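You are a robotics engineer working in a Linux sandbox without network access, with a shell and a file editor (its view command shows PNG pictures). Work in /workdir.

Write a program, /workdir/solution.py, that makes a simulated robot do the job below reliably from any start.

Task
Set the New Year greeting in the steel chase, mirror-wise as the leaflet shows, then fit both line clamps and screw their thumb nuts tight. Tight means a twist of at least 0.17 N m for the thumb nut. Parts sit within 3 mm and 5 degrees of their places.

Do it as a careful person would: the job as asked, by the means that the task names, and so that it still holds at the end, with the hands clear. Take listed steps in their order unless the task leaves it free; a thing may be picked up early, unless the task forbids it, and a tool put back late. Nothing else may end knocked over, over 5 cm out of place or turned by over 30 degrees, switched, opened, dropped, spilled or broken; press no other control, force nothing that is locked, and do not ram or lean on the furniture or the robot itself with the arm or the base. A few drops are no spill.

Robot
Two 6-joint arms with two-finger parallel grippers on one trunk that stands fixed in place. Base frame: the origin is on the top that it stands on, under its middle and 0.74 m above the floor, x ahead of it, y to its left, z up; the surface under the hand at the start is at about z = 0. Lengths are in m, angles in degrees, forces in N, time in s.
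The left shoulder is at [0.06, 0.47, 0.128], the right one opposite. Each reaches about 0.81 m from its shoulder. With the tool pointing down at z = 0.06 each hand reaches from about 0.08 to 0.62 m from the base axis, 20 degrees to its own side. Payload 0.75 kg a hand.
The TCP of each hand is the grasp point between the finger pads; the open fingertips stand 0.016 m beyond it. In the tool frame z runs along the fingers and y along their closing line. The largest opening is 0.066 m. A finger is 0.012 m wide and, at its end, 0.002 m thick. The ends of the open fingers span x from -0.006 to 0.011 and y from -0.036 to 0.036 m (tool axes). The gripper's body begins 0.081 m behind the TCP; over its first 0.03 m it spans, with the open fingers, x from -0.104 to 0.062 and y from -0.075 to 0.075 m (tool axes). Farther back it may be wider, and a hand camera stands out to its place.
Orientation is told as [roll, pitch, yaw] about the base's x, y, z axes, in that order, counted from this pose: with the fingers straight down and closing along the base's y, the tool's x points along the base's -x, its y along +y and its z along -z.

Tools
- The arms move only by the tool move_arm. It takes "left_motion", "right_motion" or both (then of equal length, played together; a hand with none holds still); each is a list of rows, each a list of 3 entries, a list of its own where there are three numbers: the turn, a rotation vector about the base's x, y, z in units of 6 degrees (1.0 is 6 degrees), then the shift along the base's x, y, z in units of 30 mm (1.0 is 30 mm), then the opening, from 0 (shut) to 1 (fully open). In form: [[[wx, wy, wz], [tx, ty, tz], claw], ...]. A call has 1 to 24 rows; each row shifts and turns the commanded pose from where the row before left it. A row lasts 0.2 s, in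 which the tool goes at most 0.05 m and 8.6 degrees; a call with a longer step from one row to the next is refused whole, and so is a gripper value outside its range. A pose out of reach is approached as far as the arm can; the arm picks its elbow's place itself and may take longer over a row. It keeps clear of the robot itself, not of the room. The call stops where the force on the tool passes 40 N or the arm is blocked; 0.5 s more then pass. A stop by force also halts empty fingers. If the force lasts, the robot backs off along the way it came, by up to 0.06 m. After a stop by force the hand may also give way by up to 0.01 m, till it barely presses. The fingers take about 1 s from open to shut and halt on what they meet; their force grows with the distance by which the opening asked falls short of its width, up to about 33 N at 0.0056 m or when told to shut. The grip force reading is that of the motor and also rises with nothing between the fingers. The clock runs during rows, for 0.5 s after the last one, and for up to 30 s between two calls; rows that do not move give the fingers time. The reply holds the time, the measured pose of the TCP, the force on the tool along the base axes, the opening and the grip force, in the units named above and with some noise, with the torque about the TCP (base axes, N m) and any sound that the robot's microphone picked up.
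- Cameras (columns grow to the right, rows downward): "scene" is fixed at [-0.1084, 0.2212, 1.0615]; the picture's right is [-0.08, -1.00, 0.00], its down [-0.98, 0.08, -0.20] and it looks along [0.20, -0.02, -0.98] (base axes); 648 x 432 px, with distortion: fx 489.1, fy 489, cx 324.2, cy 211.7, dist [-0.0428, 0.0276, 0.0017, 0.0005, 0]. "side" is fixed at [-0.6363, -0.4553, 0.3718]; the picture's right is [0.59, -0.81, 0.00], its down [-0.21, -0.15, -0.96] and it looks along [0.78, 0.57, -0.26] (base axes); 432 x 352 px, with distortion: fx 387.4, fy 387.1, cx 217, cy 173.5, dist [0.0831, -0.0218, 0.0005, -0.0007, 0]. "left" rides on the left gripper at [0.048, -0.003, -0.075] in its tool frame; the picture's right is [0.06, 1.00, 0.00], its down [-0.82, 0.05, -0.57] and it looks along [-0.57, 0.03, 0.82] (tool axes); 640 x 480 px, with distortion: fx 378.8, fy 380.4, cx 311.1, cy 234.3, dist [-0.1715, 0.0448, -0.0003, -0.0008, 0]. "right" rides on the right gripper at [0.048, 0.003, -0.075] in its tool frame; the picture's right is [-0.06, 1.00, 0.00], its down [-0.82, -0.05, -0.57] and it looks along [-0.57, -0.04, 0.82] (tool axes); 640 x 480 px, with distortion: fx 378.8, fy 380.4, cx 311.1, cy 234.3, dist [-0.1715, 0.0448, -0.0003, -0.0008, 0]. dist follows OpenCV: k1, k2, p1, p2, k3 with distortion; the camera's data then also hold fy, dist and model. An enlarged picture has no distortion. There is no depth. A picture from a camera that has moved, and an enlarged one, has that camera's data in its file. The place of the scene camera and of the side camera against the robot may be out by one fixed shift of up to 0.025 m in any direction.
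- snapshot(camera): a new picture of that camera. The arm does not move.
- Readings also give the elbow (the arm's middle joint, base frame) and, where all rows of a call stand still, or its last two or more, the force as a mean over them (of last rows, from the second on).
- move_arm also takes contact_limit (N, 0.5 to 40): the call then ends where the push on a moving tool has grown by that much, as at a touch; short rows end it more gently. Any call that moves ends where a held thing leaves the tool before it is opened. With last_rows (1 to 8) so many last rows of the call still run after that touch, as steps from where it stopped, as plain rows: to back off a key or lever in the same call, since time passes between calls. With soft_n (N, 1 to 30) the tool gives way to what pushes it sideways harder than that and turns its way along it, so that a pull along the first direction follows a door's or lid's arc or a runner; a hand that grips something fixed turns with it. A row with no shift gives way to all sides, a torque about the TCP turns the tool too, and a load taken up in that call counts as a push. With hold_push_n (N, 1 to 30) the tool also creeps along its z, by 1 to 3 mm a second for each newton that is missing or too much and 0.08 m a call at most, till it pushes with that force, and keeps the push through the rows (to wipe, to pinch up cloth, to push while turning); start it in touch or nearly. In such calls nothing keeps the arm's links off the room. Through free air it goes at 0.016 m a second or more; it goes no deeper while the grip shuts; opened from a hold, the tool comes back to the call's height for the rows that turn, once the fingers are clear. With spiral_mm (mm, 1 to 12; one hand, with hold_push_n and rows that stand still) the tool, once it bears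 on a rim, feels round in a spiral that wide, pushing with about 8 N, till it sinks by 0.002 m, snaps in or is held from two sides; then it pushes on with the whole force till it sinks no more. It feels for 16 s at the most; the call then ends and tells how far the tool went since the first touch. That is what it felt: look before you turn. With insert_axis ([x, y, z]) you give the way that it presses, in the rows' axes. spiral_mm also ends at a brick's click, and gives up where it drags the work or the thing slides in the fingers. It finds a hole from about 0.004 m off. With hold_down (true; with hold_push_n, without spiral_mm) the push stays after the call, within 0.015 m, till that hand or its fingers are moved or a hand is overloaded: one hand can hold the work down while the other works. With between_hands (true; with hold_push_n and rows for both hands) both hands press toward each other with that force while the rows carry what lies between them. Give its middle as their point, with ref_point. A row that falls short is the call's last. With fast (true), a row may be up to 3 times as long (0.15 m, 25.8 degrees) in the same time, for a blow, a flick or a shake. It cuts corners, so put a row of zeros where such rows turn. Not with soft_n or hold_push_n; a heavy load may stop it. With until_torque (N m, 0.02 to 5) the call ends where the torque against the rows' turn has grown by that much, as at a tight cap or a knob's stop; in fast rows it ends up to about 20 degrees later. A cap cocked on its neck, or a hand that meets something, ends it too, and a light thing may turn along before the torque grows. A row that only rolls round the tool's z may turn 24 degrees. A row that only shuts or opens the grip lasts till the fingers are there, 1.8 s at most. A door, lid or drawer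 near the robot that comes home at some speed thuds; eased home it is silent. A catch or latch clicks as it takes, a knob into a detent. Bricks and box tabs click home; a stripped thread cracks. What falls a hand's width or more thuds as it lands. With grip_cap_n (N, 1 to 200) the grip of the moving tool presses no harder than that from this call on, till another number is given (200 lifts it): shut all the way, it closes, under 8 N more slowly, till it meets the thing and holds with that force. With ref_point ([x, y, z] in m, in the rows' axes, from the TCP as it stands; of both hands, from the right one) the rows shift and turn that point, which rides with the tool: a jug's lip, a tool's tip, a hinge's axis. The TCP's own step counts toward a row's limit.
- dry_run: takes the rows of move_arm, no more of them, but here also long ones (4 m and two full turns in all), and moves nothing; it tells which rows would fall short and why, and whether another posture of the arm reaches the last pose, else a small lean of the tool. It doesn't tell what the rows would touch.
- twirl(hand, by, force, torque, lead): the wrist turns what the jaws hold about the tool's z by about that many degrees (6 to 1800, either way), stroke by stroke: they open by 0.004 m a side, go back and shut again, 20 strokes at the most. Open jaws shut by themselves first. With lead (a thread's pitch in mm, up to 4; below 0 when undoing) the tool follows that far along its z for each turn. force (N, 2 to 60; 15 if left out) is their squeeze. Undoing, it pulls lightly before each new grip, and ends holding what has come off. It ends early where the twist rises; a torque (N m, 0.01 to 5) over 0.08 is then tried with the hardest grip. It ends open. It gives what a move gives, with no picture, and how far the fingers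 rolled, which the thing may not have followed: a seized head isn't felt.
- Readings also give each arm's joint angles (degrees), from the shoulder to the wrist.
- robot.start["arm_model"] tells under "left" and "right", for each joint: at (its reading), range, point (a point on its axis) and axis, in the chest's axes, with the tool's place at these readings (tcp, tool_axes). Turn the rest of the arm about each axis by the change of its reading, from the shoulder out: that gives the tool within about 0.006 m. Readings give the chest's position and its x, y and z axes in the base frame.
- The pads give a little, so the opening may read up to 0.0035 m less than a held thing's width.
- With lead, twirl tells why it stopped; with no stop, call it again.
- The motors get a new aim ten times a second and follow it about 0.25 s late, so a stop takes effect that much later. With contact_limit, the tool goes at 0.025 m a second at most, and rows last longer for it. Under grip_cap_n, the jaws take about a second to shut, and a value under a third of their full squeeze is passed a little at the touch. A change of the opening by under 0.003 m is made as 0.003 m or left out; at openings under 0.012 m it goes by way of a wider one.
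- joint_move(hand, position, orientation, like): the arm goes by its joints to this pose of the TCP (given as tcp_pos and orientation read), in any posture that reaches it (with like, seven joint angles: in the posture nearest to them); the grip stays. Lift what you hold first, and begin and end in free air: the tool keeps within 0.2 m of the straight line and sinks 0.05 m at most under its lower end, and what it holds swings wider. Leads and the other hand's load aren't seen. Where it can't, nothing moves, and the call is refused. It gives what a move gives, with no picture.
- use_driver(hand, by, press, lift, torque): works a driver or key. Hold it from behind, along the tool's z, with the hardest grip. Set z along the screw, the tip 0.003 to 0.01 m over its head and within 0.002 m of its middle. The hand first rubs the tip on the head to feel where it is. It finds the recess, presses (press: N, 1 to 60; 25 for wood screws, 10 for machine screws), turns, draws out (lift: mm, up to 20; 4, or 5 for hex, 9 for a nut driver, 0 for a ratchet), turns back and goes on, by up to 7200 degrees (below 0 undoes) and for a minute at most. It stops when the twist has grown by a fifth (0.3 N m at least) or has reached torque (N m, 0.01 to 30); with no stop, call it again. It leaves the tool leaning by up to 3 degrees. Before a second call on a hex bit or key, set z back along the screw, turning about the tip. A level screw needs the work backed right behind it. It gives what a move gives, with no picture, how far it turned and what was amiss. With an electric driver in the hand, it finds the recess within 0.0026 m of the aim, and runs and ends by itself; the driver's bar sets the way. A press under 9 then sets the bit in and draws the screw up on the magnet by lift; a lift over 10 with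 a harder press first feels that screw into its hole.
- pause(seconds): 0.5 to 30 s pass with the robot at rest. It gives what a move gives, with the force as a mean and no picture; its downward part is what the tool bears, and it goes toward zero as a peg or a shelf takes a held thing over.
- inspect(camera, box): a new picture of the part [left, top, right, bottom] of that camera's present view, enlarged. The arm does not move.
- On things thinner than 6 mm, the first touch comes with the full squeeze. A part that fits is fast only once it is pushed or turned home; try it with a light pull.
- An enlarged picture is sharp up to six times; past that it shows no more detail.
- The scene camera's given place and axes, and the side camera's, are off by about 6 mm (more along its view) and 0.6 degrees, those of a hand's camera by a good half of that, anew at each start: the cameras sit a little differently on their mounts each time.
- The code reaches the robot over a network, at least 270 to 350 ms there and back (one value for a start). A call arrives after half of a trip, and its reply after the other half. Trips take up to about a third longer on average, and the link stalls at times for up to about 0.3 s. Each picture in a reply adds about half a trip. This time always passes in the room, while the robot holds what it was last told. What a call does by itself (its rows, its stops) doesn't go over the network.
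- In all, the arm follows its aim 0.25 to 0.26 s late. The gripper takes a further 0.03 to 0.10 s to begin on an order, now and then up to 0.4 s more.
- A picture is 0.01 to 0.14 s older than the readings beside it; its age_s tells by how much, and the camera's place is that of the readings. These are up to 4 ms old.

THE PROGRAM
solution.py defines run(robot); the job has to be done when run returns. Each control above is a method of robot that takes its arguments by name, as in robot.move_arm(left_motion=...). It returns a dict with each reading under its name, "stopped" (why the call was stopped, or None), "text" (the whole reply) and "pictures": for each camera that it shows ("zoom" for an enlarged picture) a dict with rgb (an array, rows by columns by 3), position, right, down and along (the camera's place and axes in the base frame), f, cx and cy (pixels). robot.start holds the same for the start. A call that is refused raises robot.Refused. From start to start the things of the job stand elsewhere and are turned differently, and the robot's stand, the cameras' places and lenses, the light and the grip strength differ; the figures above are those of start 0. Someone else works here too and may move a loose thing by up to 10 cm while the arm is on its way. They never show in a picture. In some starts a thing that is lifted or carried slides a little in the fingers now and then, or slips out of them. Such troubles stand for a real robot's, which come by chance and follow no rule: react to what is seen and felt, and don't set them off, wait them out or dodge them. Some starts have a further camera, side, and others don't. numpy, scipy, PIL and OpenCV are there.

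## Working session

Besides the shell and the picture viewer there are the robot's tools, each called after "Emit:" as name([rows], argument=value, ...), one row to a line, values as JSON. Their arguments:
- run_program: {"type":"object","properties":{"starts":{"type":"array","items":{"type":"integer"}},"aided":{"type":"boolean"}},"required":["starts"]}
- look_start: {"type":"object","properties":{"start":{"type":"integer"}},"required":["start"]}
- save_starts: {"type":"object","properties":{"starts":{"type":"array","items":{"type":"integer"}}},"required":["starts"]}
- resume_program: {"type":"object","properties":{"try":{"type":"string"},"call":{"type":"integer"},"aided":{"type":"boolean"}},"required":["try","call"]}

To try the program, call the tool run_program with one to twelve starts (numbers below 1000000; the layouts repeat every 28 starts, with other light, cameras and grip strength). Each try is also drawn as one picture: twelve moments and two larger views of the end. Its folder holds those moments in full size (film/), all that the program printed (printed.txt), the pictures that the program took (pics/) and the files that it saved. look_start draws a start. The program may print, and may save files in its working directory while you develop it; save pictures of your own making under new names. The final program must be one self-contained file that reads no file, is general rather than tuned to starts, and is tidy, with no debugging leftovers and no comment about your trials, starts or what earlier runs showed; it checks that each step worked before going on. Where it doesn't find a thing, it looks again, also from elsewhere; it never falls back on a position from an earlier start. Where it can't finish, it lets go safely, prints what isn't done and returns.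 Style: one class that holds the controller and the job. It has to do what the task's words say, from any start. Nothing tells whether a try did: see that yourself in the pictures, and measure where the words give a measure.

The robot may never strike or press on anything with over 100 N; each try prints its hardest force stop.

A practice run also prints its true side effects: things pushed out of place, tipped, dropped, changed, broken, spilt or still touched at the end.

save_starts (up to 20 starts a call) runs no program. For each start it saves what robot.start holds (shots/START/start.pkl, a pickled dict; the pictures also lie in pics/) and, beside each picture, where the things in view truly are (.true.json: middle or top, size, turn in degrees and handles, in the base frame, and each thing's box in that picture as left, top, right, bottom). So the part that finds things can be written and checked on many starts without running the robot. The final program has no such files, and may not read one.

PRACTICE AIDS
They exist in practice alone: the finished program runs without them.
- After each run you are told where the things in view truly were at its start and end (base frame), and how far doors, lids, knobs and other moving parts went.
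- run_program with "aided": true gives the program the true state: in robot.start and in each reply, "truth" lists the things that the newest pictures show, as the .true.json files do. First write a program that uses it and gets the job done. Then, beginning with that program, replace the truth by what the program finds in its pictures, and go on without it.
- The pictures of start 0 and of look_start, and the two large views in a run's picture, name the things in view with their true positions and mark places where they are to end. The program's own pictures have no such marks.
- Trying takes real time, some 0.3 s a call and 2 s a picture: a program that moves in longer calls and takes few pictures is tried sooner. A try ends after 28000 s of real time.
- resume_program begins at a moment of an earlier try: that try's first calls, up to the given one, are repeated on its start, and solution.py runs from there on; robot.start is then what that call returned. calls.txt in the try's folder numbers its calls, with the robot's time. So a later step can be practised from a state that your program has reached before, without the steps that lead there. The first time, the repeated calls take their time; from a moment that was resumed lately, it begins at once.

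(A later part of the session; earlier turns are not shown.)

```bash
cd /workdir && cat src/b_core.py
```

```text
class Typesetter:
    """The controller and the job."""

    class Setback(Exception):
        """A step did not work out; it may be tried again after a new look."""

    def __init__(self, robot):
        self.robot = robot
        self.shapes = {kind: shape_of(kind) for kind in SIZES}
        self.covariance = np.zeros((0, 0))
        self.unknowns = []
        self.things = []
        self.chase = None
        self.arms = [self.new_arm("left", 1), self.new_arm("right", -1)]
        self.take_readings(robot.start)
        for arm in self.arms:
            arm.aim = arm.reading

    # ------------------------------------------------------------------ estimation

    def unknown(self, value, sigma):
        """Add six numbers to the filter: joint offsets, or the error of a pose."""
        count = len(self.covariance)
        self.covariance = block_diag(self.covariance, np.diag(sigma ** 2))
        self.unknowns.append(Record(value=value, rows=slice(count, count + 6)))
        return self.unknowns[-1]

    def fade(self, unknown, keep, sigma):
        """Keep that share of what is known about an unknown and let the rest lapse to `sigma`."""
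        self.covariance[unknown.rows] *= keep
        self.covariance[:, unknown.rows] *= keep
        self.covariance[unknown.rows, unknown.rows] += (1 - keep ** 2) * np.diag(sigma ** 2)

    def restart(self, thing, pose, sigma, arm=None):
        """A thing is now at `pose`: in the base frame, or in the tool frame of the arm that holds it."""
        thing.pose.value, thing.arm = pose, arm
        self.fade(thing.pose, 0, sigma)

    def new_thing(self, kind, pose, sigma):
        thing = Record(kind=kind, size=np.array(SIZES[kind]), pose=self.unknown(pose, sigma), arm=None,
                       placed=False)
        self.things.append(thing)
        return thing

    def new_arm(self, name, side):
        model = self.robot.start["arm_model"][name]
        chest = np.array(self.robot.start["chest position"])
        axes = np.array(model["axis"])[JOINTS]
        points = (np.array(model["point"])[JOINTS] + chest) * 1000
        along, right = np.array([-.574, .0345 * side, .818]), np.array([.06 * side, .9982, 0])
        seat = frame([right, np.cross(along, right), along], (48, -2.4 * side, -75))
        return Record(name=name, side=side, shoulder=points[1], points=points,
                      axes=axes / np.linalg.norm(axes, axis=1, keepdims=True),
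                      zero=np.radians(model["at"])[JOINTS],
                      home=frame(model["tool_axes"], (np.array(model["tcp"]) + chest) * 1000),
                      offsets=self.unknown(np.zeros(6), np.radians([.9, .5, .5, 2.5, 2.0, 2.5])),
                      seat=self.unknown(seat, spread(4, .25)),
                      play=self.unknown(np.eye(4), spread(.5, .15)),
                      reading=None, lag=np.zeros(6), claw=FULL_OPENING)

    @staticmethod
    def kinematics(arm, joints):
        """The tool's pose, and the twist of each joint in the base frame."""
        pose, twists = np.eye(4), []
        for axis, point, angle in zip(arm.axes, arm.points, joints - arm.zero):
            direction = pose[:3, :3] @ axis
            twists.append(np.r_[np.cross(apply(pose, point), direction), direction])
            pose = pose @ shift(*point) @ step_pose(np.r_[0, 0, 0, axis * angle]) @ shift(*-point)
        return pose @ arm.home, np.array(twists).T

    def joints_for(self, arm, pose):
        azimuth = bearing(pose[:3, 3] - arm.shoulder)
        joints = np.radians([-azimuth, 20, 90, 0, 70, wrap(bearing(-pose[:3, 0]) - azimuth)])
        scale = spread(1, 1 / DEGREE * WRIST)
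        for _ in range(12):
            reached, twists = self.kinematics(arm, joints)
            slope = scale[:, None] * (adjoint(shift(*-reached[:3, 3])) @ twists)
            error = scale * difference(pose, reached)
            joints = joints + np.clip(np.linalg.solve(slope.T @ slope + 200 * np.eye(6), slope.T @ error), -.4, .4)
            if np.abs(error).max() < 2:
                break
        return joints

    def misreading(self, arm, joints):
        """What the joint offsets do to the tool's pose at these joint readings."""
        return self.kinematics(arm, joints + arm.offsets.value)[0] @ invert(self.kinematics(arm, joints)[0])

    def tool(self, arm):
        """Where the tool truly is, as far as is known."""
        return self.misreading(arm, arm.joints) @ arm.reading @ arm.play.value

    def where(self, thing):
        return self.tool(thing.arm) @ thing.pose.value if thing.arm else thing.pose.value

    def in_chase(self, thing):
        return invert(self.chase.pose.value) @ self.where(thing)

    def take_readings(self, reply):
        for arm in self.arms:
            reading = shift(*np.array(reply[arm.name + "_tcp_pos"]) * 1000)
            reading[:3, :3] = Rotation.from_euler("xyz", reply[arm.name + "_orientation"], True).as_matrix()
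            reading = reading @ DOWN
            if arm.reading is not None:
                moved = np.linalg.norm(difference(reading, arm.reading) * spread(1, 100 / DEGREE))
                keep = np.exp(-moved / 150)
                arm.play.value = step_pose(keep * pose_step(arm.play.value))
                self.fade(arm.play, keep, spread(.5, .15))
            arm.reading = reading
            arm.joints = np.radians(reply[arm.name + "_joint angles"])[JOINTS]
            arm.opening = reply[arm.name + "_opening"] * 1000

    def expect(self, arm, thing):
        """A thing's pose before the hand's camera, and its slope by the unknowns. None is the tool."""
        slope = np.zeros((6, len(self.covariance)))
        in_tool = np.eye(4)
        if thing:
            slope[:, thing.pose.rows] = np.eye(6)
            in_tool = thing.pose.value
        if thing and not thing.arm:
            in_tool = invert(self.tool(arm)) @ thing.pose.value
            slope[:, arm.play.rows] = -adjoint(invert(in_tool))
            twists = self.kinematics(arm, arm.joints + arm.offsets.value)[1]
            slope[:, arm.offsets.rows] = -adjoint(invert(thing.pose.value)) @ twists
        seen = invert(arm.seat.value) @ in_tool
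        slope[:, arm.seat.rows] = -adjoint(invert(seen))
        return seen, slope

    def learn(self, slope, step, information):
        """Take in a fit that moved an expected pose by `step`."""
        prior = slope @ self.covariance @ slope.T
        gain = self.covariance @ slope.T @ np.linalg.inv(prior)
        self.covariance -= gain @ (prior - np.linalg.inv(np.linalg.inv(prior) + information)) @ gain.T
        self.covariance = (self.covariance + self.covariance.T) / 2
        change = gain @ step
        for unknown in self.unknowns:
            part = change[unknown.rows]
            unknown.value = unknown.value + part if unknown.value.ndim == 1 else unknown.value @ step_pose(part)

    # ------------------------------------------------------------------ seeing

    @staticmethod
    def as_picture(data, arm=None):
        image = cv2.GaussianBlur(data["rgb"].astype(np.float32), (0, 0), .7)
        return Record(image=image, clear=np.ones(image.shape[:2], np.float32), arm=arm,
                      focal=np.array([data["f"], data.get("fy", data["f"])]),
                      centre=np.array([data["cx"], data["cy"]]), dist=data.get("dist", (0,) * 5),
                      place=frame([data["right"], data["down"], data["along"]], np.array(data["position"]) * 1000))

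    def look(self, arm):
        return self.as_picture(self.robot.snapshot(camera=arm.name)["pictures"][arm.name], arm)

    def camera(self, picture):
        return self.tool(picture.arm) @ picture.arm.seat.value if picture.arm else picture.place

    def unhidden(self, picture, thing=None):
        """The part of a picture that neither the fingers nor things in front of `thing` cover."""
        mask, arm = picture.clear.copy(), picture.arm
        if arm:
            for side in (-1, 1):
                finger = (np.array(FINGER_COVER) + (0, arm.opening / 2, 0)) * (1, side, 1)
                cover(mask, project(picture, apply(invert(arm.seat.value), finger)))
        if thing:
            view = invert(self.camera(picture))
            tops = {id(other): view @ self.where(other) @ shift(z=other.size[2]) for other in self.things}
            for other in self.things:
                top = tops[id(other)]
                nearer = np.linalg.norm(top[:3, 3]) < np.linalg.norm(tops[id(thing)][:3, 3])
                higher = self.where(other)[2, 3] + other.size[2] > self.where(thing)[2, 3] + thing.size[2] + 2.5
                if other is not thing and top[2, 3] > 30 and (higher or nearer and thing is self.chase):
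                    if other is not self.chase:
                        corners = apply(top @ shift(z=-other.size[2]), box_corners(other.size + (1.5, 1.5, .5)))
                        cover(mask, cv2.convexHull(project(picture, corners).astype(np.float32))[:, 0])
        return cv2.erode(mask, np.ones((3, 3)))

    @staticmethod
    def overhead(picture, mask, plane, half, cell):
        """A plane (given before the camera) as seen from straight above, and where it is seen."""
        steps = np.arange(-half, half + 1) * cell
        points = apply(plane, np.dstack([*np.meshgrid(steps, steps), np.zeros((len(steps),) * 2)]))
        pixels = project(picture, points)
        blur = .4 * cell * picture.focal[0] / np.linalg.norm(plane[:3, 3])
        image = cv2.GaussianBlur(picture.image, (0, 0), max(blur, .3))
        return sample(image, pixels), sample(mask, pixels, 0) * (points[..., 2] > 20)

    def search(self, picture, mask, seen, kind, reach, angles, cell):
        """Score a kind of thing at all shifts up to `reach` from `seen`; gives best scores and angles."""
        shape = self.shapes[kind]
        core = int(np.hypot(*shape.size[:2]) / 2 / cell) + 2
        image, clear = self.overhead(picture, mask, seen @ shift(z=shape.size[2]), int(reach / cell) + core, cell)
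        image = cv2.GaussianBlur(image, (0, 0), .7)
        slopes = (np.gradient(image, axis=1) + 1j * np.gradient(image, axis=0)) * clear[..., None]
        floor = 1.5 + .03 * image.mean(2)
        fields = []
        for colour in np.unique(shape.colours, axis=0):
            if colour.any():
                field = slopes @ colour / np.hypot(np.abs(slopes @ colour), floor)
            else:
                field = (slopes ** 2).sum(2) / ((np.abs(slopes) ** 2).sum(2) + floor ** 2)
            fields.append((np.dstack([field.real, field.imag]).astype(np.float32),
                           (shape.colours == colour).all(1), 1 if colour.any() else 2))
        scores = []
        for angle in angles:
            twist = np.exp(1j * angle * DEGREE)
            spots = (shape.points @ (1, 1j, 0)) * twist / cell + core * (1 + 1j)
            normals = (shape.tangents @ (1, 1j, 0)) * twist * 1j
            score = 0
            for field, chosen, power in fields:
                kernel = np.zeros((2 * core + 1,) * 2, complex)
                cells = np.round(spots.imag[chosen]).astype(int), np.round(spots.real[chosen]).astype(int)
                np.add.at(kernel, cells, normals[chosen] ** power * shape.weights[chosen])
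                score = score + cv2.matchTemplate(field, np.dstack([kernel.real, kernel.imag]).astype(np.float32),
                                                  cv2.TM_CCORR)
            scores.append(score / shape.weights.sum())
        return np.max(scores, 0), np.asarray(angles)[np.argmax(scores, 0)]

    @staticmethod
    def peaks(scores, angles, cell, count, apart=8.0):
        """The best places of a search, each as its score and its pose from where the search began."""
        scores, found = scores.copy(), []
        for _ in range(count):
            row, column = np.unravel_index(scores.argmax(), scores.shape)
            x, y = (np.array([column, row]) - len(scores) // 2) * cell
            found.append((scores[row, column], shift(x, y) @ turn("z", angles[row, column])))
            cv2.circle(scores, (int(column), int(row)), int(apart / cell), -1, -1)
        return found

    @staticmethod
    def edges(picture, mask, shape, seen, span):
        """For each edge sample: the normal, the nearest fitting edge, a weight and whether it is found."""
        points = apply(seen, shape.points)
        pixels = project(picture, points)
        tangents = project(picture, apply(seen, shape.points + .1 * shape.tangents)) - pixels
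        tangents /= np.linalg.norm(tangents, axis=1, keepdims=True) + 1e-12
        normals = tangents[:, ::-1] * (1, -1)
        across, along = np.arange(-span - 1.5, span + 1.6, .5), np.linspace(-2.4, 2.4, 5)
        profiles = sample(picture.image, pixels[:, None, None] + across[:, None, None] * normals[:, None, None]
                          + along[:, None] * tangents[:, None, None]).mean(2)
        rises, across = profiles[:, 4:] - profiles[:, :-4], across[3:-3]
        rises = np.where(shape.colours.any(1)[:, None], np.einsum("nsc,nc->ns", rises, shape.colours),
                         np.linalg.norm(rises, axis=2))
        before, rise, after = rises[:, :-2], rises[:, 1:-1], rises[:, 2:]
        merit = np.where((rise >= before) & (rise >= after), rise * np.exp(-.5 * (across / span) ** 2), 0)
        best = np.arange(len(points)), merit.argmax(1)
        offsets = across[best[1]] + .25 * (before - after)[best] / np.minimum((before - 2 * rise + after)[best], -1e-6)
        eye = invert(seen)[:3, 3] - shape.points
        facing = np.cross(shape.tangents, eye)[:, 2] / np.linalg.norm(eye, axis=1)
        weights = np.where(facing < -.08, shape.near, shape.weights)
        weights = weights * (sample(mask, pixels[None], 0)[0] > .99) * (points[:, 2] > 20)
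        return normals, pixels + offsets[:, None] * normals, weights, np.clip(merit[best] / 8 - .4, 0, 1)

    def fit(self, picture, mask, shape, seen, expected, covariance, spans):
        """Draw an outline onto the picture's edges, starting at `seen` and held by what is expected."""
        stiffness = np.linalg.inv(covariance)
        for span in spans:
            normals, targets, weights, found = self.edges(picture, mask, shape, seen, span)
            for _ in range(3):
                errors, *nudged = [((project(picture, apply(seen, shape.points + nudge)) - targets) * normals).sum(1)
                                   for nudge in np.r_[np.zeros((1, 3)), .01 * np.eye(3)]]
                slope = (np.array(nudged) - errors).T / .01
                slope = np.c_[slope, np.cross(shape.points, slope)]
                trust = weights * found / (1 + (errors / max(.25 * span, .5)) ** 2) ** 1.5 / .7 ** 2
                information = slope.T @ (slope * trust[:, None])
                pull = slope.T @ (trust * errors) + stiffness @ pose_step(invert(expected) @ seen)
                seen = seen @ step_pose(-np.linalg.solve(information + stiffness, pull))
        step = pose_step(invert(expected) @ seen)
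        return Record(seen=seen, step=step, information=information, surprise=np.sqrt(step @ stiffness @ step),
                      share=(weights * found * (np.abs(errors) < 1.2)).sum() / max(weights.sum(), 1e-6),
                      shown=weights.sum() / shape.weights.sum())

    def track(self, picture, thing, reach=0.0, angles=(0,), least=.6):
        """Measure a thing, if need be after a search round where it is expected; tells if it is there."""
        expected, slope = self.expect(picture.arm, thing)
        mask, seen, spans = self.unhidden(picture, thing), expected, (5, 3, 2, 2)
        if reach:
            cell = 2.0 if thing is self.chase else .7
            seen = expected @ self.peaks(*self.search(picture, mask, expected, thing.kind, reach, angles, cell),
                                         cell, 1)[0][1]
            spans = (12, 8) + spans if thing is self.chase else spans
        fit = self.fit(picture, mask, self.shapes[thing.kind], seen, expected,
                       slope @ self.covariance @ slope.T, spans)
        good = fit.share >= least and fit.shown > .15 and fit.surprise < 8
        if good:
            self.learn(slope, fit.step, fit.information)
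        return good

    def track_fingers(self, picture):
        """Measure how the camera sits on its hand by the fingertips in its picture."""
        expected, slope = self.expect(picture.arm, None)
        covariance, shape = slope @ self.covariance @ slope.T, finger_shape(picture.arm.opening)
        fits = [self.fit(picture, picture.clear, shape, shift(x, y) @ expected, expected, covariance,
                         (18, 12, 8, 5, 3, 2)) for x in (-2, 2) for y in (-4, 0, 4)]
        fit = max(fits, key=lambda fit: fit.share)
        if fit.share > .8:
            self.learn(slope, fit.step, fit.information)
        return fit.share > .8

    # ------------------------------------------------------------------ moving

    def command_for(self, arm, goal):
        """What has to be commanded for the tool to come to `goal`."""
        joints = self.joints_for(arm, goal) - arm.offsets.value
        return displaced(invert(self.misreading(arm, joints)) @ goal @ invert(arm.play.value), arm.lag)

    @staticmethod
    def rows_to(arm, aim, pace):
        """Rows along a straight line; the wrist rolls the way round that keeps it within its range."""
        azimuths = [bearing(pose[:3, 3] - arm.shoulder) for pose in (arm.aim, aim)]
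        rolls = [wrap(bearing(-pose[:3, 0]) - azimuth) for pose, azimuth in zip((arm.aim, aim), azimuths)]
        yaw = rolls[1] - rolls[0] + wrap(azimuths[1] - azimuths[0])
        way, lean = (aim - arm.aim)[:3, 3], difference(turn("z", -yaw) @ aim, arm.aim)[3:]
        count = int(max(np.linalg.norm(way) / pace, (abs(yaw) + np.linalg.norm(lean) / DEGREE) / 8.3)) + 1
        poses = [turn("z", yaw * part) @ displaced(arm.aim, np.r_[0, 0, 0, lean * part])
                 for part in np.linspace(0, 1, count + 1)]
        arm.aim = aim
        return [[(difference(after, before)[3:] / DEGREE / 6).tolist(), (way / count / 30).tolist(),
                 arm.claw / FULL_OPENING] for before, after in zip(poses, poses[1:])]

    def play_rows(self, arm, rows, **options):
        for first in range(0, len(rows), 24):
            reply = self.robot.move_arm(**{arm.name + "_motion": rows[first:first + 24]}, **options)
            self.take_readings(reply)
            if reply["stopped"]:
                arm.aim = arm.reading
                break
        return reply

    def move(self, arm, *goals, pace=40.0, **options):
        """Go through true tool poses, `pace` millimetres a row."""
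        rows = [row for goal in goals for row in self.rows_to(arm, self.command_for(arm, goal), pace)]
        arm.goal = goals[-1]
        return self.play_rows(arm, rows, **options)

    def descend(self, arm, goal, heights):
        """Come down to `goal` through free air in stages, making up for the arm's lag at each."""
        for height in heights:
            self.move(arm, shift(z=height) @ goal, pace=15)
            error = difference(arm.goal, self.tool(arm))
            arm.lag = np.clip(arm.lag + .8 * error, -spread(15, 4), spread(15, 4))

    def jump(self, arm, goal):
        """Go by the joints, which also tells for certain what the arm's command is."""
        arm.lag = np.zeros(6)
        aim = self.command_for(arm, goal)
        angles = Rotation.from_matrix((aim @ DOWN)[:3, :3]).as_euler("xyz", True)
        like = np.insert(np.degrees(self.joints_for(arm, aim)), 2, 0)
        self.take_readings(self.robot.joint_move(hand=arm.name, position=(aim[:3, 3] / 1000).tolist(),
                                                 orientation=angles.tolist(), like=like.tolist()))
        arm.aim, arm.goal = aim, goal

    def grip(self, arm, opening):
        arm.claw = opening
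        return self.play_rows(arm, [[[0, 0, 0], [0, 0, 0], opening / FULL_OPENING]])
```

```bash
cd /workdir && cat dev/tail.py dev/exp1.py dev/fake.py dev/mont.py
```

```text
# ======================= dev only
import pickle, json, time, traceback
np.set_printoptions(precision=2, suppress=True, linewidth=200)
class Spy:
    def __init__(s, robot):
        s.r=robot; s.start=robot.start; s.Refused=robot.Refused; s.log=[]; s.t=0; s.last=robot.start
    def __getattr__(s, name):
        def call(**kw):
            try: r=getattr(s.r,name)(**kw)
            except s.Refused as e:
                s.log.append((name,kw,e.args)); note('REFUSED',name,e); raise
            s.t=r.get('time_s',s.t)
            if 'left_opening' in r: s.last=r
            s.log.append((name,kw,{k:v for k,v in r.items() if k not in('pictures',)}))
            if r.get('stopped'): note('STOP',name,r['stopped'])
            if 'ound' in r.get('text','') and name!='dry_run': note('TEXT',[l for l in r['text'].split('\n') if 'ound' in l])
            return r
        return call
NOTES=[];SPY=None;FITS=[]
def note(*a):
    NOTES.append(f'[{len(SPY.log) if SPY else 0} {SPY.t if SPY else 0:.0f}s] '+' '.join(str(x) for x in a))
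def six(T):
    v=pose_step(T); v[3:]/=DEGREE; return v
class Dev(Typesetter):
    def fit(self, picture, mask, shape, seen, expected, covariance, spans):
        f=super().fit(picture, mask, shape, seen, expected, covariance, spans)
        kind=[k for k,v in self.shapes.items() if v is shape]
        self.lastfit=f
        FITS.append(dict(call=getattr(picture,'call',0),kind=kind[0] if kind else 'fingers',start=seen,expected=expected,cov=covariance,seen=f.seen,share=f.share,shown=f.shown,surprise=f.surprise,spans=spans,op=picture.arm.opening if picture.arm else 0,mask=cv2.imencode('.png',(mask*255).astype(np.uint8))[1]))
        return f
    def look(self, arm):
        p=super().look(arm); p.call=len(SPY.log); return p
    def track(self, picture, thing, *a, **k):
        g=super().track(picture, thing, *a, **k); f=self.lastfit
        note('  track',thing.kind,'held' if thing.arm else '','OK' if g else 'FAIL',f'share {f.share:.2f} shown {f.shown:.2f} surp {f.surprise:.1f}',f.step/spread(1,1))
        return g
def dev_run(robot, body):
    global SPY
    SPY=Spy(robot); job=None; t0=time.process_time()
    try:
        job=Dev(SPY); body(job)
    except Exception:
        note(traceback.format_exc()); print(traceback.format_exc()[-600:])
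    if job:
        for a in job.arms: note(a.name,'offsets',a.offsets.value/DEGREE,'seat',a.seat.value[:3,3])
    open('notes.txt','w').write('\n'.join(NOTES)+'\n'); pickle.dump(dict(log=SPY.log,fits=FITS),open('log.pkl','wb'))
    print('cpu',round(time.process_time()-t0))
def hand(spot, flip, tilt=0):
    return spot @ turn('z', flip) @ turn('y', -tilt) @ DOWN @ shift(*-TIP)
def natural(arm, spot):
    return 0 if spot[:2,0] @ (spot[:2,3]-arm.shoulder[:2]) > 0 else 180
def body(job):
    T=SPY.start['truth']
    P=lambda t,z: shift(t['centre'][0]*1e3,t['centre'][1]*1e3,z)@turn('z',t['yaw'])
    job.chase=job.new_thing('chase',P(T[0],0),spread((5,5,.2),(.05,.05,2)))
    names={'blank':'space','h':'H','a':'A','p':'P','y':'Y','star':'star','two':'2','nought':'0','seven':'7','line':'clamp'}
    for t in T[1:]:
        w=t['name'].split();job.new_thing(names.get(w[0]) or names[w[1]],P(t,FELT),spread((4,4,.2),(.1,.1,3)))
    park=lambda a: shift(330,440*a.side,160)@DOWN
    for a in job.arms[::-1]: job.jump(a,park(a))
    C=lambda:job.chase.pose.value
    a=job.arms[0]
    fl=natural(a,C())
    for k,(x,z,yaw) in enumerate(((-30,110,0),(-20,60,35),(0,50,-30))):
        g=hand(C()@turn('z',fl)@shift(x,0,z),yaw)
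        (job.jump if k==0 else job.move)(a,shift(z=15)@g); job.descend(a,g,[0])
        p=job.look(a)
        if k==0: note('fingers',job.track_fingers(p),a.seat.value[:3,3])
        job.track(p,job.chase,25 if k==0 else 0,range(-8,9,2))
    note('chase',six(C()))
    def state(tag,th):
        r=SPY.last
        note(tag,'pose',six(job.in_chase(th)),'err',six(invert(C())@job.tool(a)@invert(a.goal)@C())[3:],(invert(C())[:3,:3]@(job.tool(a)-a.goal)[:3,3]),'F',invert(C())[:3,:3]@r[a.name+'_ft_force'],'op',a.opening,r[a.name+'_grip_force'])
    line=LINES[0];edge=SLOT_END
    for n,kind in enumerate(('space','H','A','P','Y')):
        th=[t for t in job.things if t.kind==kind and not t.placed and job.where(t)[1,3]>50][0]
        depth=9 if kind=='space' else 11
        gp=lambda:hand(job.where(th)@shift(z=th.size[2]-depth),fl)
        a.claw=36
        job.move(a,shift(z=65)@a.goal if n==0 else a.goal,shift(z=60)@gp());job.descend(a,gp(),[35])
        job.track(job.look(a),th,12,range(-12,13,4))
        job.descend(a,gp(),[14,0]);note('at grip',six(invert(job.tool(a))@job.where(th)@DOWN))
        job.track(job.look(a),th)
        job.grip(a,0);note('gripped',a.opening,SPY.last[a.name+'_grip_force'])
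        off=invert(job.tool(a))@job.where(th);note('offset',six(off@DOWN))
        off=invert(hand(shift(z=0),fl))@shift(); off[:3,3]=(invert(job.tool(a))@job.where(th))[:3,3]*(1,0,1)
        job.restart(th,off,spread((1.5,.3,1.2),(.8,2,.5)),a)
        x=edge-th.size[0]/2-5
        put=lambda dx=0,dy=0,z=SLOT_FLOOR,roll=0:C()@shift(x+dx,line.y+dy,z)@turn('x',roll)@invert(th.pose.value)
        job.move(a,shift(z=65)@a.goal,put(z=65));job.descend(a,put(),[30])
        p=job.look(a);job.track(p,th,4,range(-4,5,2));job.track(p,job.chase);note('offset',six(th.pose.value@DOWN))
        job.descend(a,put(),[20,11]);state('above',th)
        p=job.look(a);job.track(p,job.chase);state('above seen',th)
        if n%2==0:
            job.move(a,put(z=SLOT_FLOOR-1),pace=3);state('straight',th)
        else:
            job.move(a,put(dy=-2,z=17,roll=-3),put(dy=-2,z=11,roll=-3),pace=3);state('rim',th)
            job.move(a,put(dy=1.5,z=10,roll=-3),pace=1);state('drag',th)
            job.move(a,put(dy=.5,z=SLOT_FLOOR-1),pace=2);state('down',th)
        p=job.look(a);job.track(p,th);job.track(p,job.chase);state('seen',th)
        if job.in_chase(th)[2,3]>11:
            r=job.play_rows(a,[[[0,0,0],[0,0,0],0]]*3,hold_push_n=8,spiral_mm=3);note(r['text']);state('spiral',th)
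            p=job.look(a);job.track(p,th);job.track(p,job.chase);state('seen',th)
            g=job.tool(a);a.aim=a.reading;a.goal=g
            job.play_rows(a,[[[0,0,0],[*(C()[:3,0]*2/30)],0]]*3)
        else:
            job.move(a,put(dx=6,z=SLOT_FLOOR-.5),pace=2)
        state('slid',th)
        p=job.look(a);job.track(p,th);job.track(p,job.chase);state('seen',th)
        w=job.where(th);job.grip(a,28);job.restart(th,w,spread((1.5,.7,1.5),(1,1,1)));th.placed=True
        job.move(a,shift(z=55)@a.goal);job.jump(a,a.goal);job.descend(a,a.goal,[-15])
        p=job.look(a);job.track(p,job.chase);job.track(p,th,4,range(-4,5,2));note('PLACED',kind,six(job.in_chase(th)),'chase',six(C()))
        edge=job.in_chase(th)[0,3]-th.size[0]/2
        a.goal=shift(z=25)@a.goal
    job.move(a,shift(z=60)@a.goal)
def run(robot): dev_run(robot,body)
"""kinematic fake robot: catches plain errors"""
import sys,pickle,json,numpy as np,os,importlib.util
from scipy.spatial.transform import Rotation as Rot
class Fake:
    class Refused(Exception): pass
    def __init__(s,n):
        s.start=pickle.load(open(f'/workdir/shots/{n}/start.pkl','rb'));s.start['truth']=json.load(open(f'/workdir/shots/{n}/pics/000_scene.true.json'))['things'];s.r={k:v for k,v in s.start.items() if k!='pictures'}
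    def joint_move(s,hand,position,orientation,like=None):
        s.r[hand+'_tcp_pos']=position;s.r[hand+'_orientation']=orientation;s.r[hand+'_joint angles']=like;return dict(s.r)
    def move_arm(s,**k):
        for h in('left','right'):
            for w,t,c in k.get(h+'_motion',[]):
                assert np.linalg.norm(w)*6<=8.6 and np.linalg.norm(t)*30<=50,(w,t)
                s.r[h+'_tcp_pos']=list(np.array(s.r[h+'_tcp_pos'])+np.array(t)*.03);s.r[h+'_orientation']=list((Rot.from_rotvec(np.array(w)*6,degrees=True)*Rot.from_euler('xyz',s.r[h+'_orientation'],True)).as_euler('xyz',True));s.r[h+'_opening']=max(c*.066,.017)
        return dict(s.r)
    def snapshot(s,camera): return dict(pictures={camera:s.start['pictures'][camera]})
    def __getattr__(s,n): return lambda **k:dict(s.r)
if __name__=='__main__':
    sp=importlib.util.spec_from_file_location('sol','/workdir/solution.py');m=importlib.util.module_from_spec(sp);sp.loader.exec_module(m);os.chdir('/workdir/tmp');m.run(Fake(int(sys.argv[1])))
import cv2,numpy as np,sys
def mont(files,cols=2,w=640,out='tmp/m.png'):
    ims=[]
    for f in files:
        im=cv2.imread(f) if isinstance(f,str) else f
        h=int(w*0.75)
        s=min(w/im.shape[1],h/im.shape[0])
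        im=cv2.resize(im,None,fx=s,fy=s,interpolation=cv2.INTER_AREA if s<1 else cv2.INTER_CUBIC)
        c=np.zeros((h,w,3),np.uint8);c[:im.shape[0],:im.shape[1]]=im[:h,:w]
        if isinstance(f,str): cv2.putText(c,f.split('/')[-1][:-4],(3,h-6),0,0.5,(0,0,255),1)
        ims.append(c)
    while len(ims)%cols: ims.append(np.zeros_like(ims[0]))
    cv2.imwrite(out,np.vstack([np.hstack(ims[i:i+cols]) for i in range(0,len(ims),cols)]))
if __name__=='__main__':
    mont(sys.argv[3:],int(sys.argv[1]),int(sys.argv[2]))
```

```bash
cd /workdir && ls runs/009_start20 runs/009_start20/pics | head -60; cat runs/009_start20/notes.txt | head -70; head -30 runs/009_start20/calls.txt
```

```text
runs/009_start20:
calls.txt
film
film.png
log.pkl
notes.txt
pics
printed.txt
solution.py

runs/009_start20/pics:
000_left.json
000_left.png
000_right.json
000_right.png
000_scene.json
000_scene.png
000_side.json
000_side.png
006_left.json
006_left.png
009_left.json
009_left.png
013_left.json
013_left.png
017_left.json
017_left.png
020_left.json
020_left.png
025_left.json
025_left.png
028_left.json
028_left.png
031_left.json
031_left.png
033_left.json
033_left.png
039_left.json
039_left.png
043_left.json
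043_left.png
046_left.json
046_left.png
051_left.json
051_left.png
055_left.json
055_left.png
060_left.json
060_left.png
062_left.json
062_left.png
068_left.json
068_left.png
072_left.json
072_left.png
075_left.json
075_left.png
080_left.json
080_left.png
084_left.json
[5 6s] fingers True [ 47.76  -1.13 -74.71]
[5 6s]   track chase  OK share 0.99 shown 0.82 surp 2.0 [ 3.72 -4.96  3.74 -2.18 -1.65  5.39]
[8 10s]   track chase  OK share 0.98 shown 0.50 surp 2.4 [-0.08 -0.98 -0.9  -0.08  0.16  0.04]
[11 14s]   track chase  OK share 0.95 shown 0.62 surp 1.2 [-0.28 -0.13  0.46 -0.19  0.11  0.02]
[11 14s] chase [271.25  56.64   0.01  -0.01   0.01 -87.59]
[14 18s]   track space  OK share 0.96 shown 1.00 surp 0.9 [-2.34 -0.47  0.44 -0.01  0.03  0.08]
[16 21s] at grip [ 4.75 -0.95 24.83  0.1  -0.1  -0.03]
[17 21s]   track space  OK share 0.88 shown 1.00 surp 1.4 [-0.07  0.33 -0.51 -0.06 -0.03 -0.05]
[18 23s] gripped 17.0 31.0
[18 23s] offset [ 4.61 -0.42 24.54  0.16 -0.14  0.02]
[21 27s]   track space held OK share 1.00 shown 0.46 surp 1.0 [-0.58 -0.   -0.78 -0.22  0.9   0.19]
[21 27s]   track chase  OK share 0.94 shown 0.27 surp 0.8 [-0.56  0.13  0.05 -0.01  0.06 -0.02]
[21 27s] offset [ 5.19  0.   25.31  0.22  0.88 -0.18]
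[23 30s] above pose [41.83 20.77 19.37 -0.11 -0.05  0.09] err [-0.11 -0.05  0.09] [ 0.7  -0.18  0.37] F [2.54 0.89 3.8 ] op 17.0 30.7
[24 30s]   track chase  OK share 0.79 shown 0.26 surp 1.7 [-0.17 -0.03 -0.35  0.    0.01  0.01]
[24 30s] above seen pose [42.01 20.79 19.72 -0.11 -0.07  0.08] err [-0.11 -0.07  0.13] [ 0.74 -0.08  0.73] F [2.54 0.89 3.8 ] op 17.0 30.7
[25 32s] straight pose [41.83 20.96  7.73 -0.14 -0.17 -0.02] err [-0.14 -0.17 -0.02] [0.65 0.02 0.74] F [1.13 0.55 2.6 ] op 17.0 30.7
[26 32s]   track space held OK share 0.95 shown 0.46 surp 0.8 [-0.    0.    0.01  0.11  0.08 -0.06]
[26 32s]   track chase  OK share 0.78 shown 0.23 surp 0.5 [ 0.01 -0.06  0.04  0.01 -0.01 -0.02]
[26 32s] seen pose [41.82 21.03  7.69 -0.04 -0.08 -0.06] err [-0.15 -0.17 -0.02] [0.65 0.08 0.69] F [1.13 0.55 2.6 ] op 17.0 30.7
[27 34s] slid pose [44.52 21.28  7.03 -0.13  0.02 -0.03] err [-0.13  0.02 -0.03] [-2.57  0.34 -0.47] F [-13.6  -6.5   1.9] op 17.0 30.7
[28 34s]   track space held OK share 0.89 shown 0.46 surp 0.4 [-0.    0.    0.02  0.08  0.01 -0.03]
[28 34s]   track chase  OK share 0.78 shown 0.23 surp 0.9 [-0.1  -0.02 -0.07  0.   -0.01  0.  ]
[28 34s] seen pose [44.63 21.3   7.11 -0.06  0.04 -0.07] err [-0.14  0.03 -0.03] [-2.58  0.3  -0.41] F [-13.6  -6.5   1.9] op 17.0 30.7
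[33 40s]   track chase  OK share 0.98 shown 0.27 surp 2.0 [ 0.2   0.36  0.52  0.03 -0.01  0.02]
[33 40s]   track space  OK share 0.97 shown 1.00 surp 1.3 [ 0.65  0.5   1.66 -0.24 -0.36  0.44]
[33 40s] PLACED space [45.07 21.64  8.75 -0.31 -0.31  0.26] chase [270.57  56.79   0.    -0.     0.01 -87.43]
[36 44s]   track H  OK share 0.89 shown 0.74 surp 1.1 [-3.57 -1.64 -0.39  0.    0.04  0.18]
[38 47s] at grip [ 3.49 -0.92 27.87  0.16  0.23  0.21]
[39 47s]   track H  OK share 0.77 shown 0.74 surp 1.0 [ 0.3  -0.25 -0.12  0.05  0.08 -0.09]
[40 49s] gripped 17.0 30.5
[40 49s] offset [ 3.15 -0.79 27.59 -0.01  0.3   0.29]
[43 53s]   track H held OK share 0.64 shown 0.51 surp 0.5 [-0.4   0.01 -0.15  0.    0.86  0.06]
[43 53s]   track chase  OK share 0.94 shown 0.28 surp 0.5 [-0.28 -0.12  0.09 -0.02  0.05 -0.01]
[43 53s] offset [ 3.54  0.01 27.74  0.    0.85 -0.06]
[45 56s] above pose [26.72 20.9  19.51 -0.02  0.04  0.35] err [-0.02  0.04  0.35] [ 0.07 -0.07  0.51] F [1.1  0.05 3.8 ] op 17.0 30.8
[46 56s]   track chase  OK share 0.81 shown 0.25 surp 1.5 [-0.26  0.21 -0.16 -0.02  0.02 -0.01]
[46 56s] above seen pose [26.97 20.69 19.69  0.01  0.02  0.37] err [0.01 0.02 0.42] [ 0.29 -0.3   0.7 ] F [1.1  0.05 3.8 ] op 17.0 30.8
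[47 58s] rim pose [26.57 17.14 15.3  -2.61 -0.38 -0.21] err [ 0.39 -0.38 -0.2 ] [-0.28 -2.06  4.33] F [-11.09  -6.     6.9 ] op 17.0 30.9
[48 59s] drag pose [28.91 19.33 15.34 -2.7  -0.67 -0.31] err [ 0.3  -0.67 -0.3 ] [ 1.92 -3.33  5.38] F [-11.83  -6.86   7.  ] op 17.0 30.9
[49 61s] down pose [28.27 21.28  7.35 -0.23 -0.18 -0.13] err [-0.23 -0.18 -0.13] [ 1.51 -0.12  0.35] F [ 6.06  3.42 10.9 ] op 17.0 30.8
[50 61s]   track H held OK share 0.96 shown 0.53 surp 1.2 [ 0.15 -0.01  0.01 -0.07 -0.2   0.08]
[50 61s]   track chase  OK share 0.78 shown 0.23 surp 1.4 [ 0.03 -0.15 -0.32  0.01 -0.03  0.02]
[50 61s] seen pose [28.39 21.41  7.65 -0.31 -0.36 -0.06] err [-0.24 -0.17 -0.15] [1.43 0.02 0.65] F [ 6.06  3.42 10.9 ] op 17.0 30.8
[51 63s] slid pose [31.65 21.22  7.67 -0.   -0.24 -0.14] err [-0.   -0.24 -0.14] [-1.14  0.21  0.19] F [-12.96  -5.31   2.1 ] op 17.0 30.7
[52 63s]   track H held OK share 0.69 shown 0.53 surp 0.7 [-0.11  0.01  0.02  0.01  0.31  0.04]
[52 63s]   track chase  OK share 0.78 shown 0.23 surp 1.9 [-0.13 -0.18  0.05 -0.02  0.01 -0.02]
[52 63s] seen pose [31.66 21.42  7.66  0.04  0.06 -0.07] err [ 0.03 -0.24 -0.23] [-1.11  0.39  0.15] F [-12.95  -5.34   2.1 ] op 17.0 30.7
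[57 68s]   track chase  OK share 0.97 shown 0.28 surp 3.2 [ 0.55  0.23  0.88  0.   -0.05 -0.04]
[57 68s]   track H  OK share 0.94 shown 0.74 surp 1.1 [ 0.22 -0.05 -0.73  0.01  0.96  0.1 ]
[57 68s] PLACED H [31.62 21.34  6.93  0.05  1.    0.04] chase [270.64  56.54   0.04  -0.     0.02 -87.49]
[60 72s]   track A  OK share 0.93 shown 0.72 surp 0.8 [-3.05 -0.61 -0.1  -0.01  0.01  0.03]
[62 75s] at grip [ 3.93 -0.88 28.   -0.15  0.04  0.16]
[63 75s]   track A  OK share 0.95 shown 0.72 surp 0.2 [-0.01 -0.07 -0.05  0.01  0.02  0.05]
[64 77s] gripped 17.0 31.4
[64 77s] offset [ 3.82 -0.82 27.56 -0.19 -0.05 -0.29]
[67 81s]   track A held OK share 0.91 shown 0.49 surp 0.3 [-0.22 -0.02 -0.02 -0.02  0.49  0.04]
[67 81s]   track chase  OK share 0.95 shown 0.28 surp 0.6 [-0.29  0.08 -0.02 -0.01  0.06 -0.  ]
[67 81s] offset [ 4.05 -0.02 27.58  0.02  0.48 -0.04]
[69 84s] above pose [ 9.49 21.36 19.03  0.12 -0.01  0.18] err [ 0.12 -0.01  0.18] [0.11 0.32 0.03] F [1.15 1.15 4.3 ] op 17.0 31.1
[70 84s]   track chase  OK share 0.81 shown 0.26 surp 1.6 [-0.25 -0.13 -0.23 -0.01  0.04 -0.02]
[70 84s] above seen pose [ 9.71 21.49 19.27  0.13 -0.06  0.21] err [ 0.12 -0.06  0.21] [0.32 0.45 0.28] F [1.15 1.15 4.3 ] op 17.0 31.1
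[71 86s] straight pose [ 8.81 20.4   7.75  0.09 -0.07  0.21] err [ 0.09 -0.07  0.21] [-0.59 -0.63  0.75] F [2.08 1.81 8.3 ] op 17.0 31.3
[72 86s]   track A held OK share 0.93 shown 0.49 surp 0.3 [-0.07 -0.02  0.09 -0.06  0.05  0.09]
[72 86s]   track chase  OK share 0.80 shown 0.24 surp 2.7 [-0.11 -0.52  0.06  0.    0.01 -0.01]
[72 86s] seen pose [ 8.85 20.89  7.78  0.02 -0.04  0.31] err [ 0.07 -0.09  0.28] [-0.5  -0.14  0.7 ] F [2.08 1.8  8.3 ] op 17.0 31.3
[73 88s] slid pose [12.77 21.36  7.67  0.13 -0.13  0.12] err [ 0.13 -0.13  0.12] [-2.66  0.31  0.18] F [-11.84  -5.07   4.1 ] op 17.0 30.7
[74 88s]   track A held OK share 0.95 shown 0.49 surp 0.3 [-0.02 -0.01  0.02 -0.03  0.03  0.08]
[74 88s]   track chase  OK share 0.79 shown 0.24 surp 2.4 [-0.08  0.24 -0.15  0.02  0.    0.  ]
[74 88s] seen pose [12.83 21.12  7.84  0.08 -0.11  0.21] err [ 0.11 -0.14  0.26] [-2.56  0.04  0.32] F [-11.85  -5.04   4.1 ] op 17.0 30.7
1 1.3 s joint_move
2 2.8 s joint_move
3 5.0 s joint_move
4 6.2 s move_arm
5 6.5 s snapshot
6 8.8 s move_arm
7 10.1 s move_arm
8 10.3 s snapshot
9 13.1 s move_arm
10 14.2 s move_arm
11 14.5 s snapshot
12 17.2 s move_arm
13 18.4 s move_arm
14 18.7 s snapshot
15 20.1 s move_arm
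16 21.2 s move_arm
17 21.6 s snapshot
18 23.1 s move_arm
19 25.8 s move_arm
20 27.1 s move_arm
21 27.4 s snapshot
22 28.6 s move_arm
23 29.6 s move_arm
24 30.0 s snapshot
25 32.0 s move_arm
26 32.3 s snapshot
27 33.9 s move_arm
28 34.2 s snapshot
29 36.0 s move_arm
30 37.2 s move_arm
```

View /workdir/start0/pics/000_scene.png

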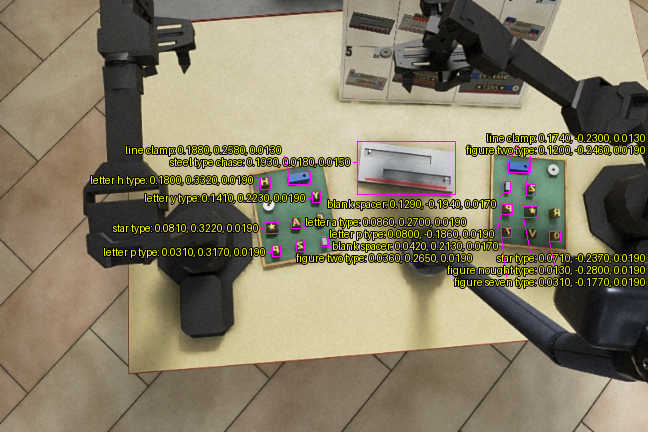

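```bash
cd /workdir && ls runs/009_start20/pics/*.png | tail -12; python dev/mont.py 3 520 runs/009_start20/pics/{006,017,025,031,039,043}_left.png; ls tmp pics | head -80
```

```text
runs/009_start20/pics/107_left.png
runs/009_start20/pics/110_left.png
runs/009_start20/pics/115_left.png
runs/009_start20/pics/117_left.png
runs/009_start20/pics/123_left.png
runs/009_start20/pics/127_left.png
runs/009_start20/pics/130_left.png
runs/009_start20/pics/135_left.png
runs/009_start20/pics/138_left.png
runs/009_start20/pics/140_left.png
runs/009_start20/pics/143_left.png
runs/009_start20/pics/148_left.png
pics:

tmp:
four.png
glyphs.pkl
log.pkl
m.png
m2.png
mounts.pkl
notes.txt
obs.pkl
sheet0.png
sheet1.png
sheet2.png
sheet3.png
tobs.pkl
zobs.pkl
```

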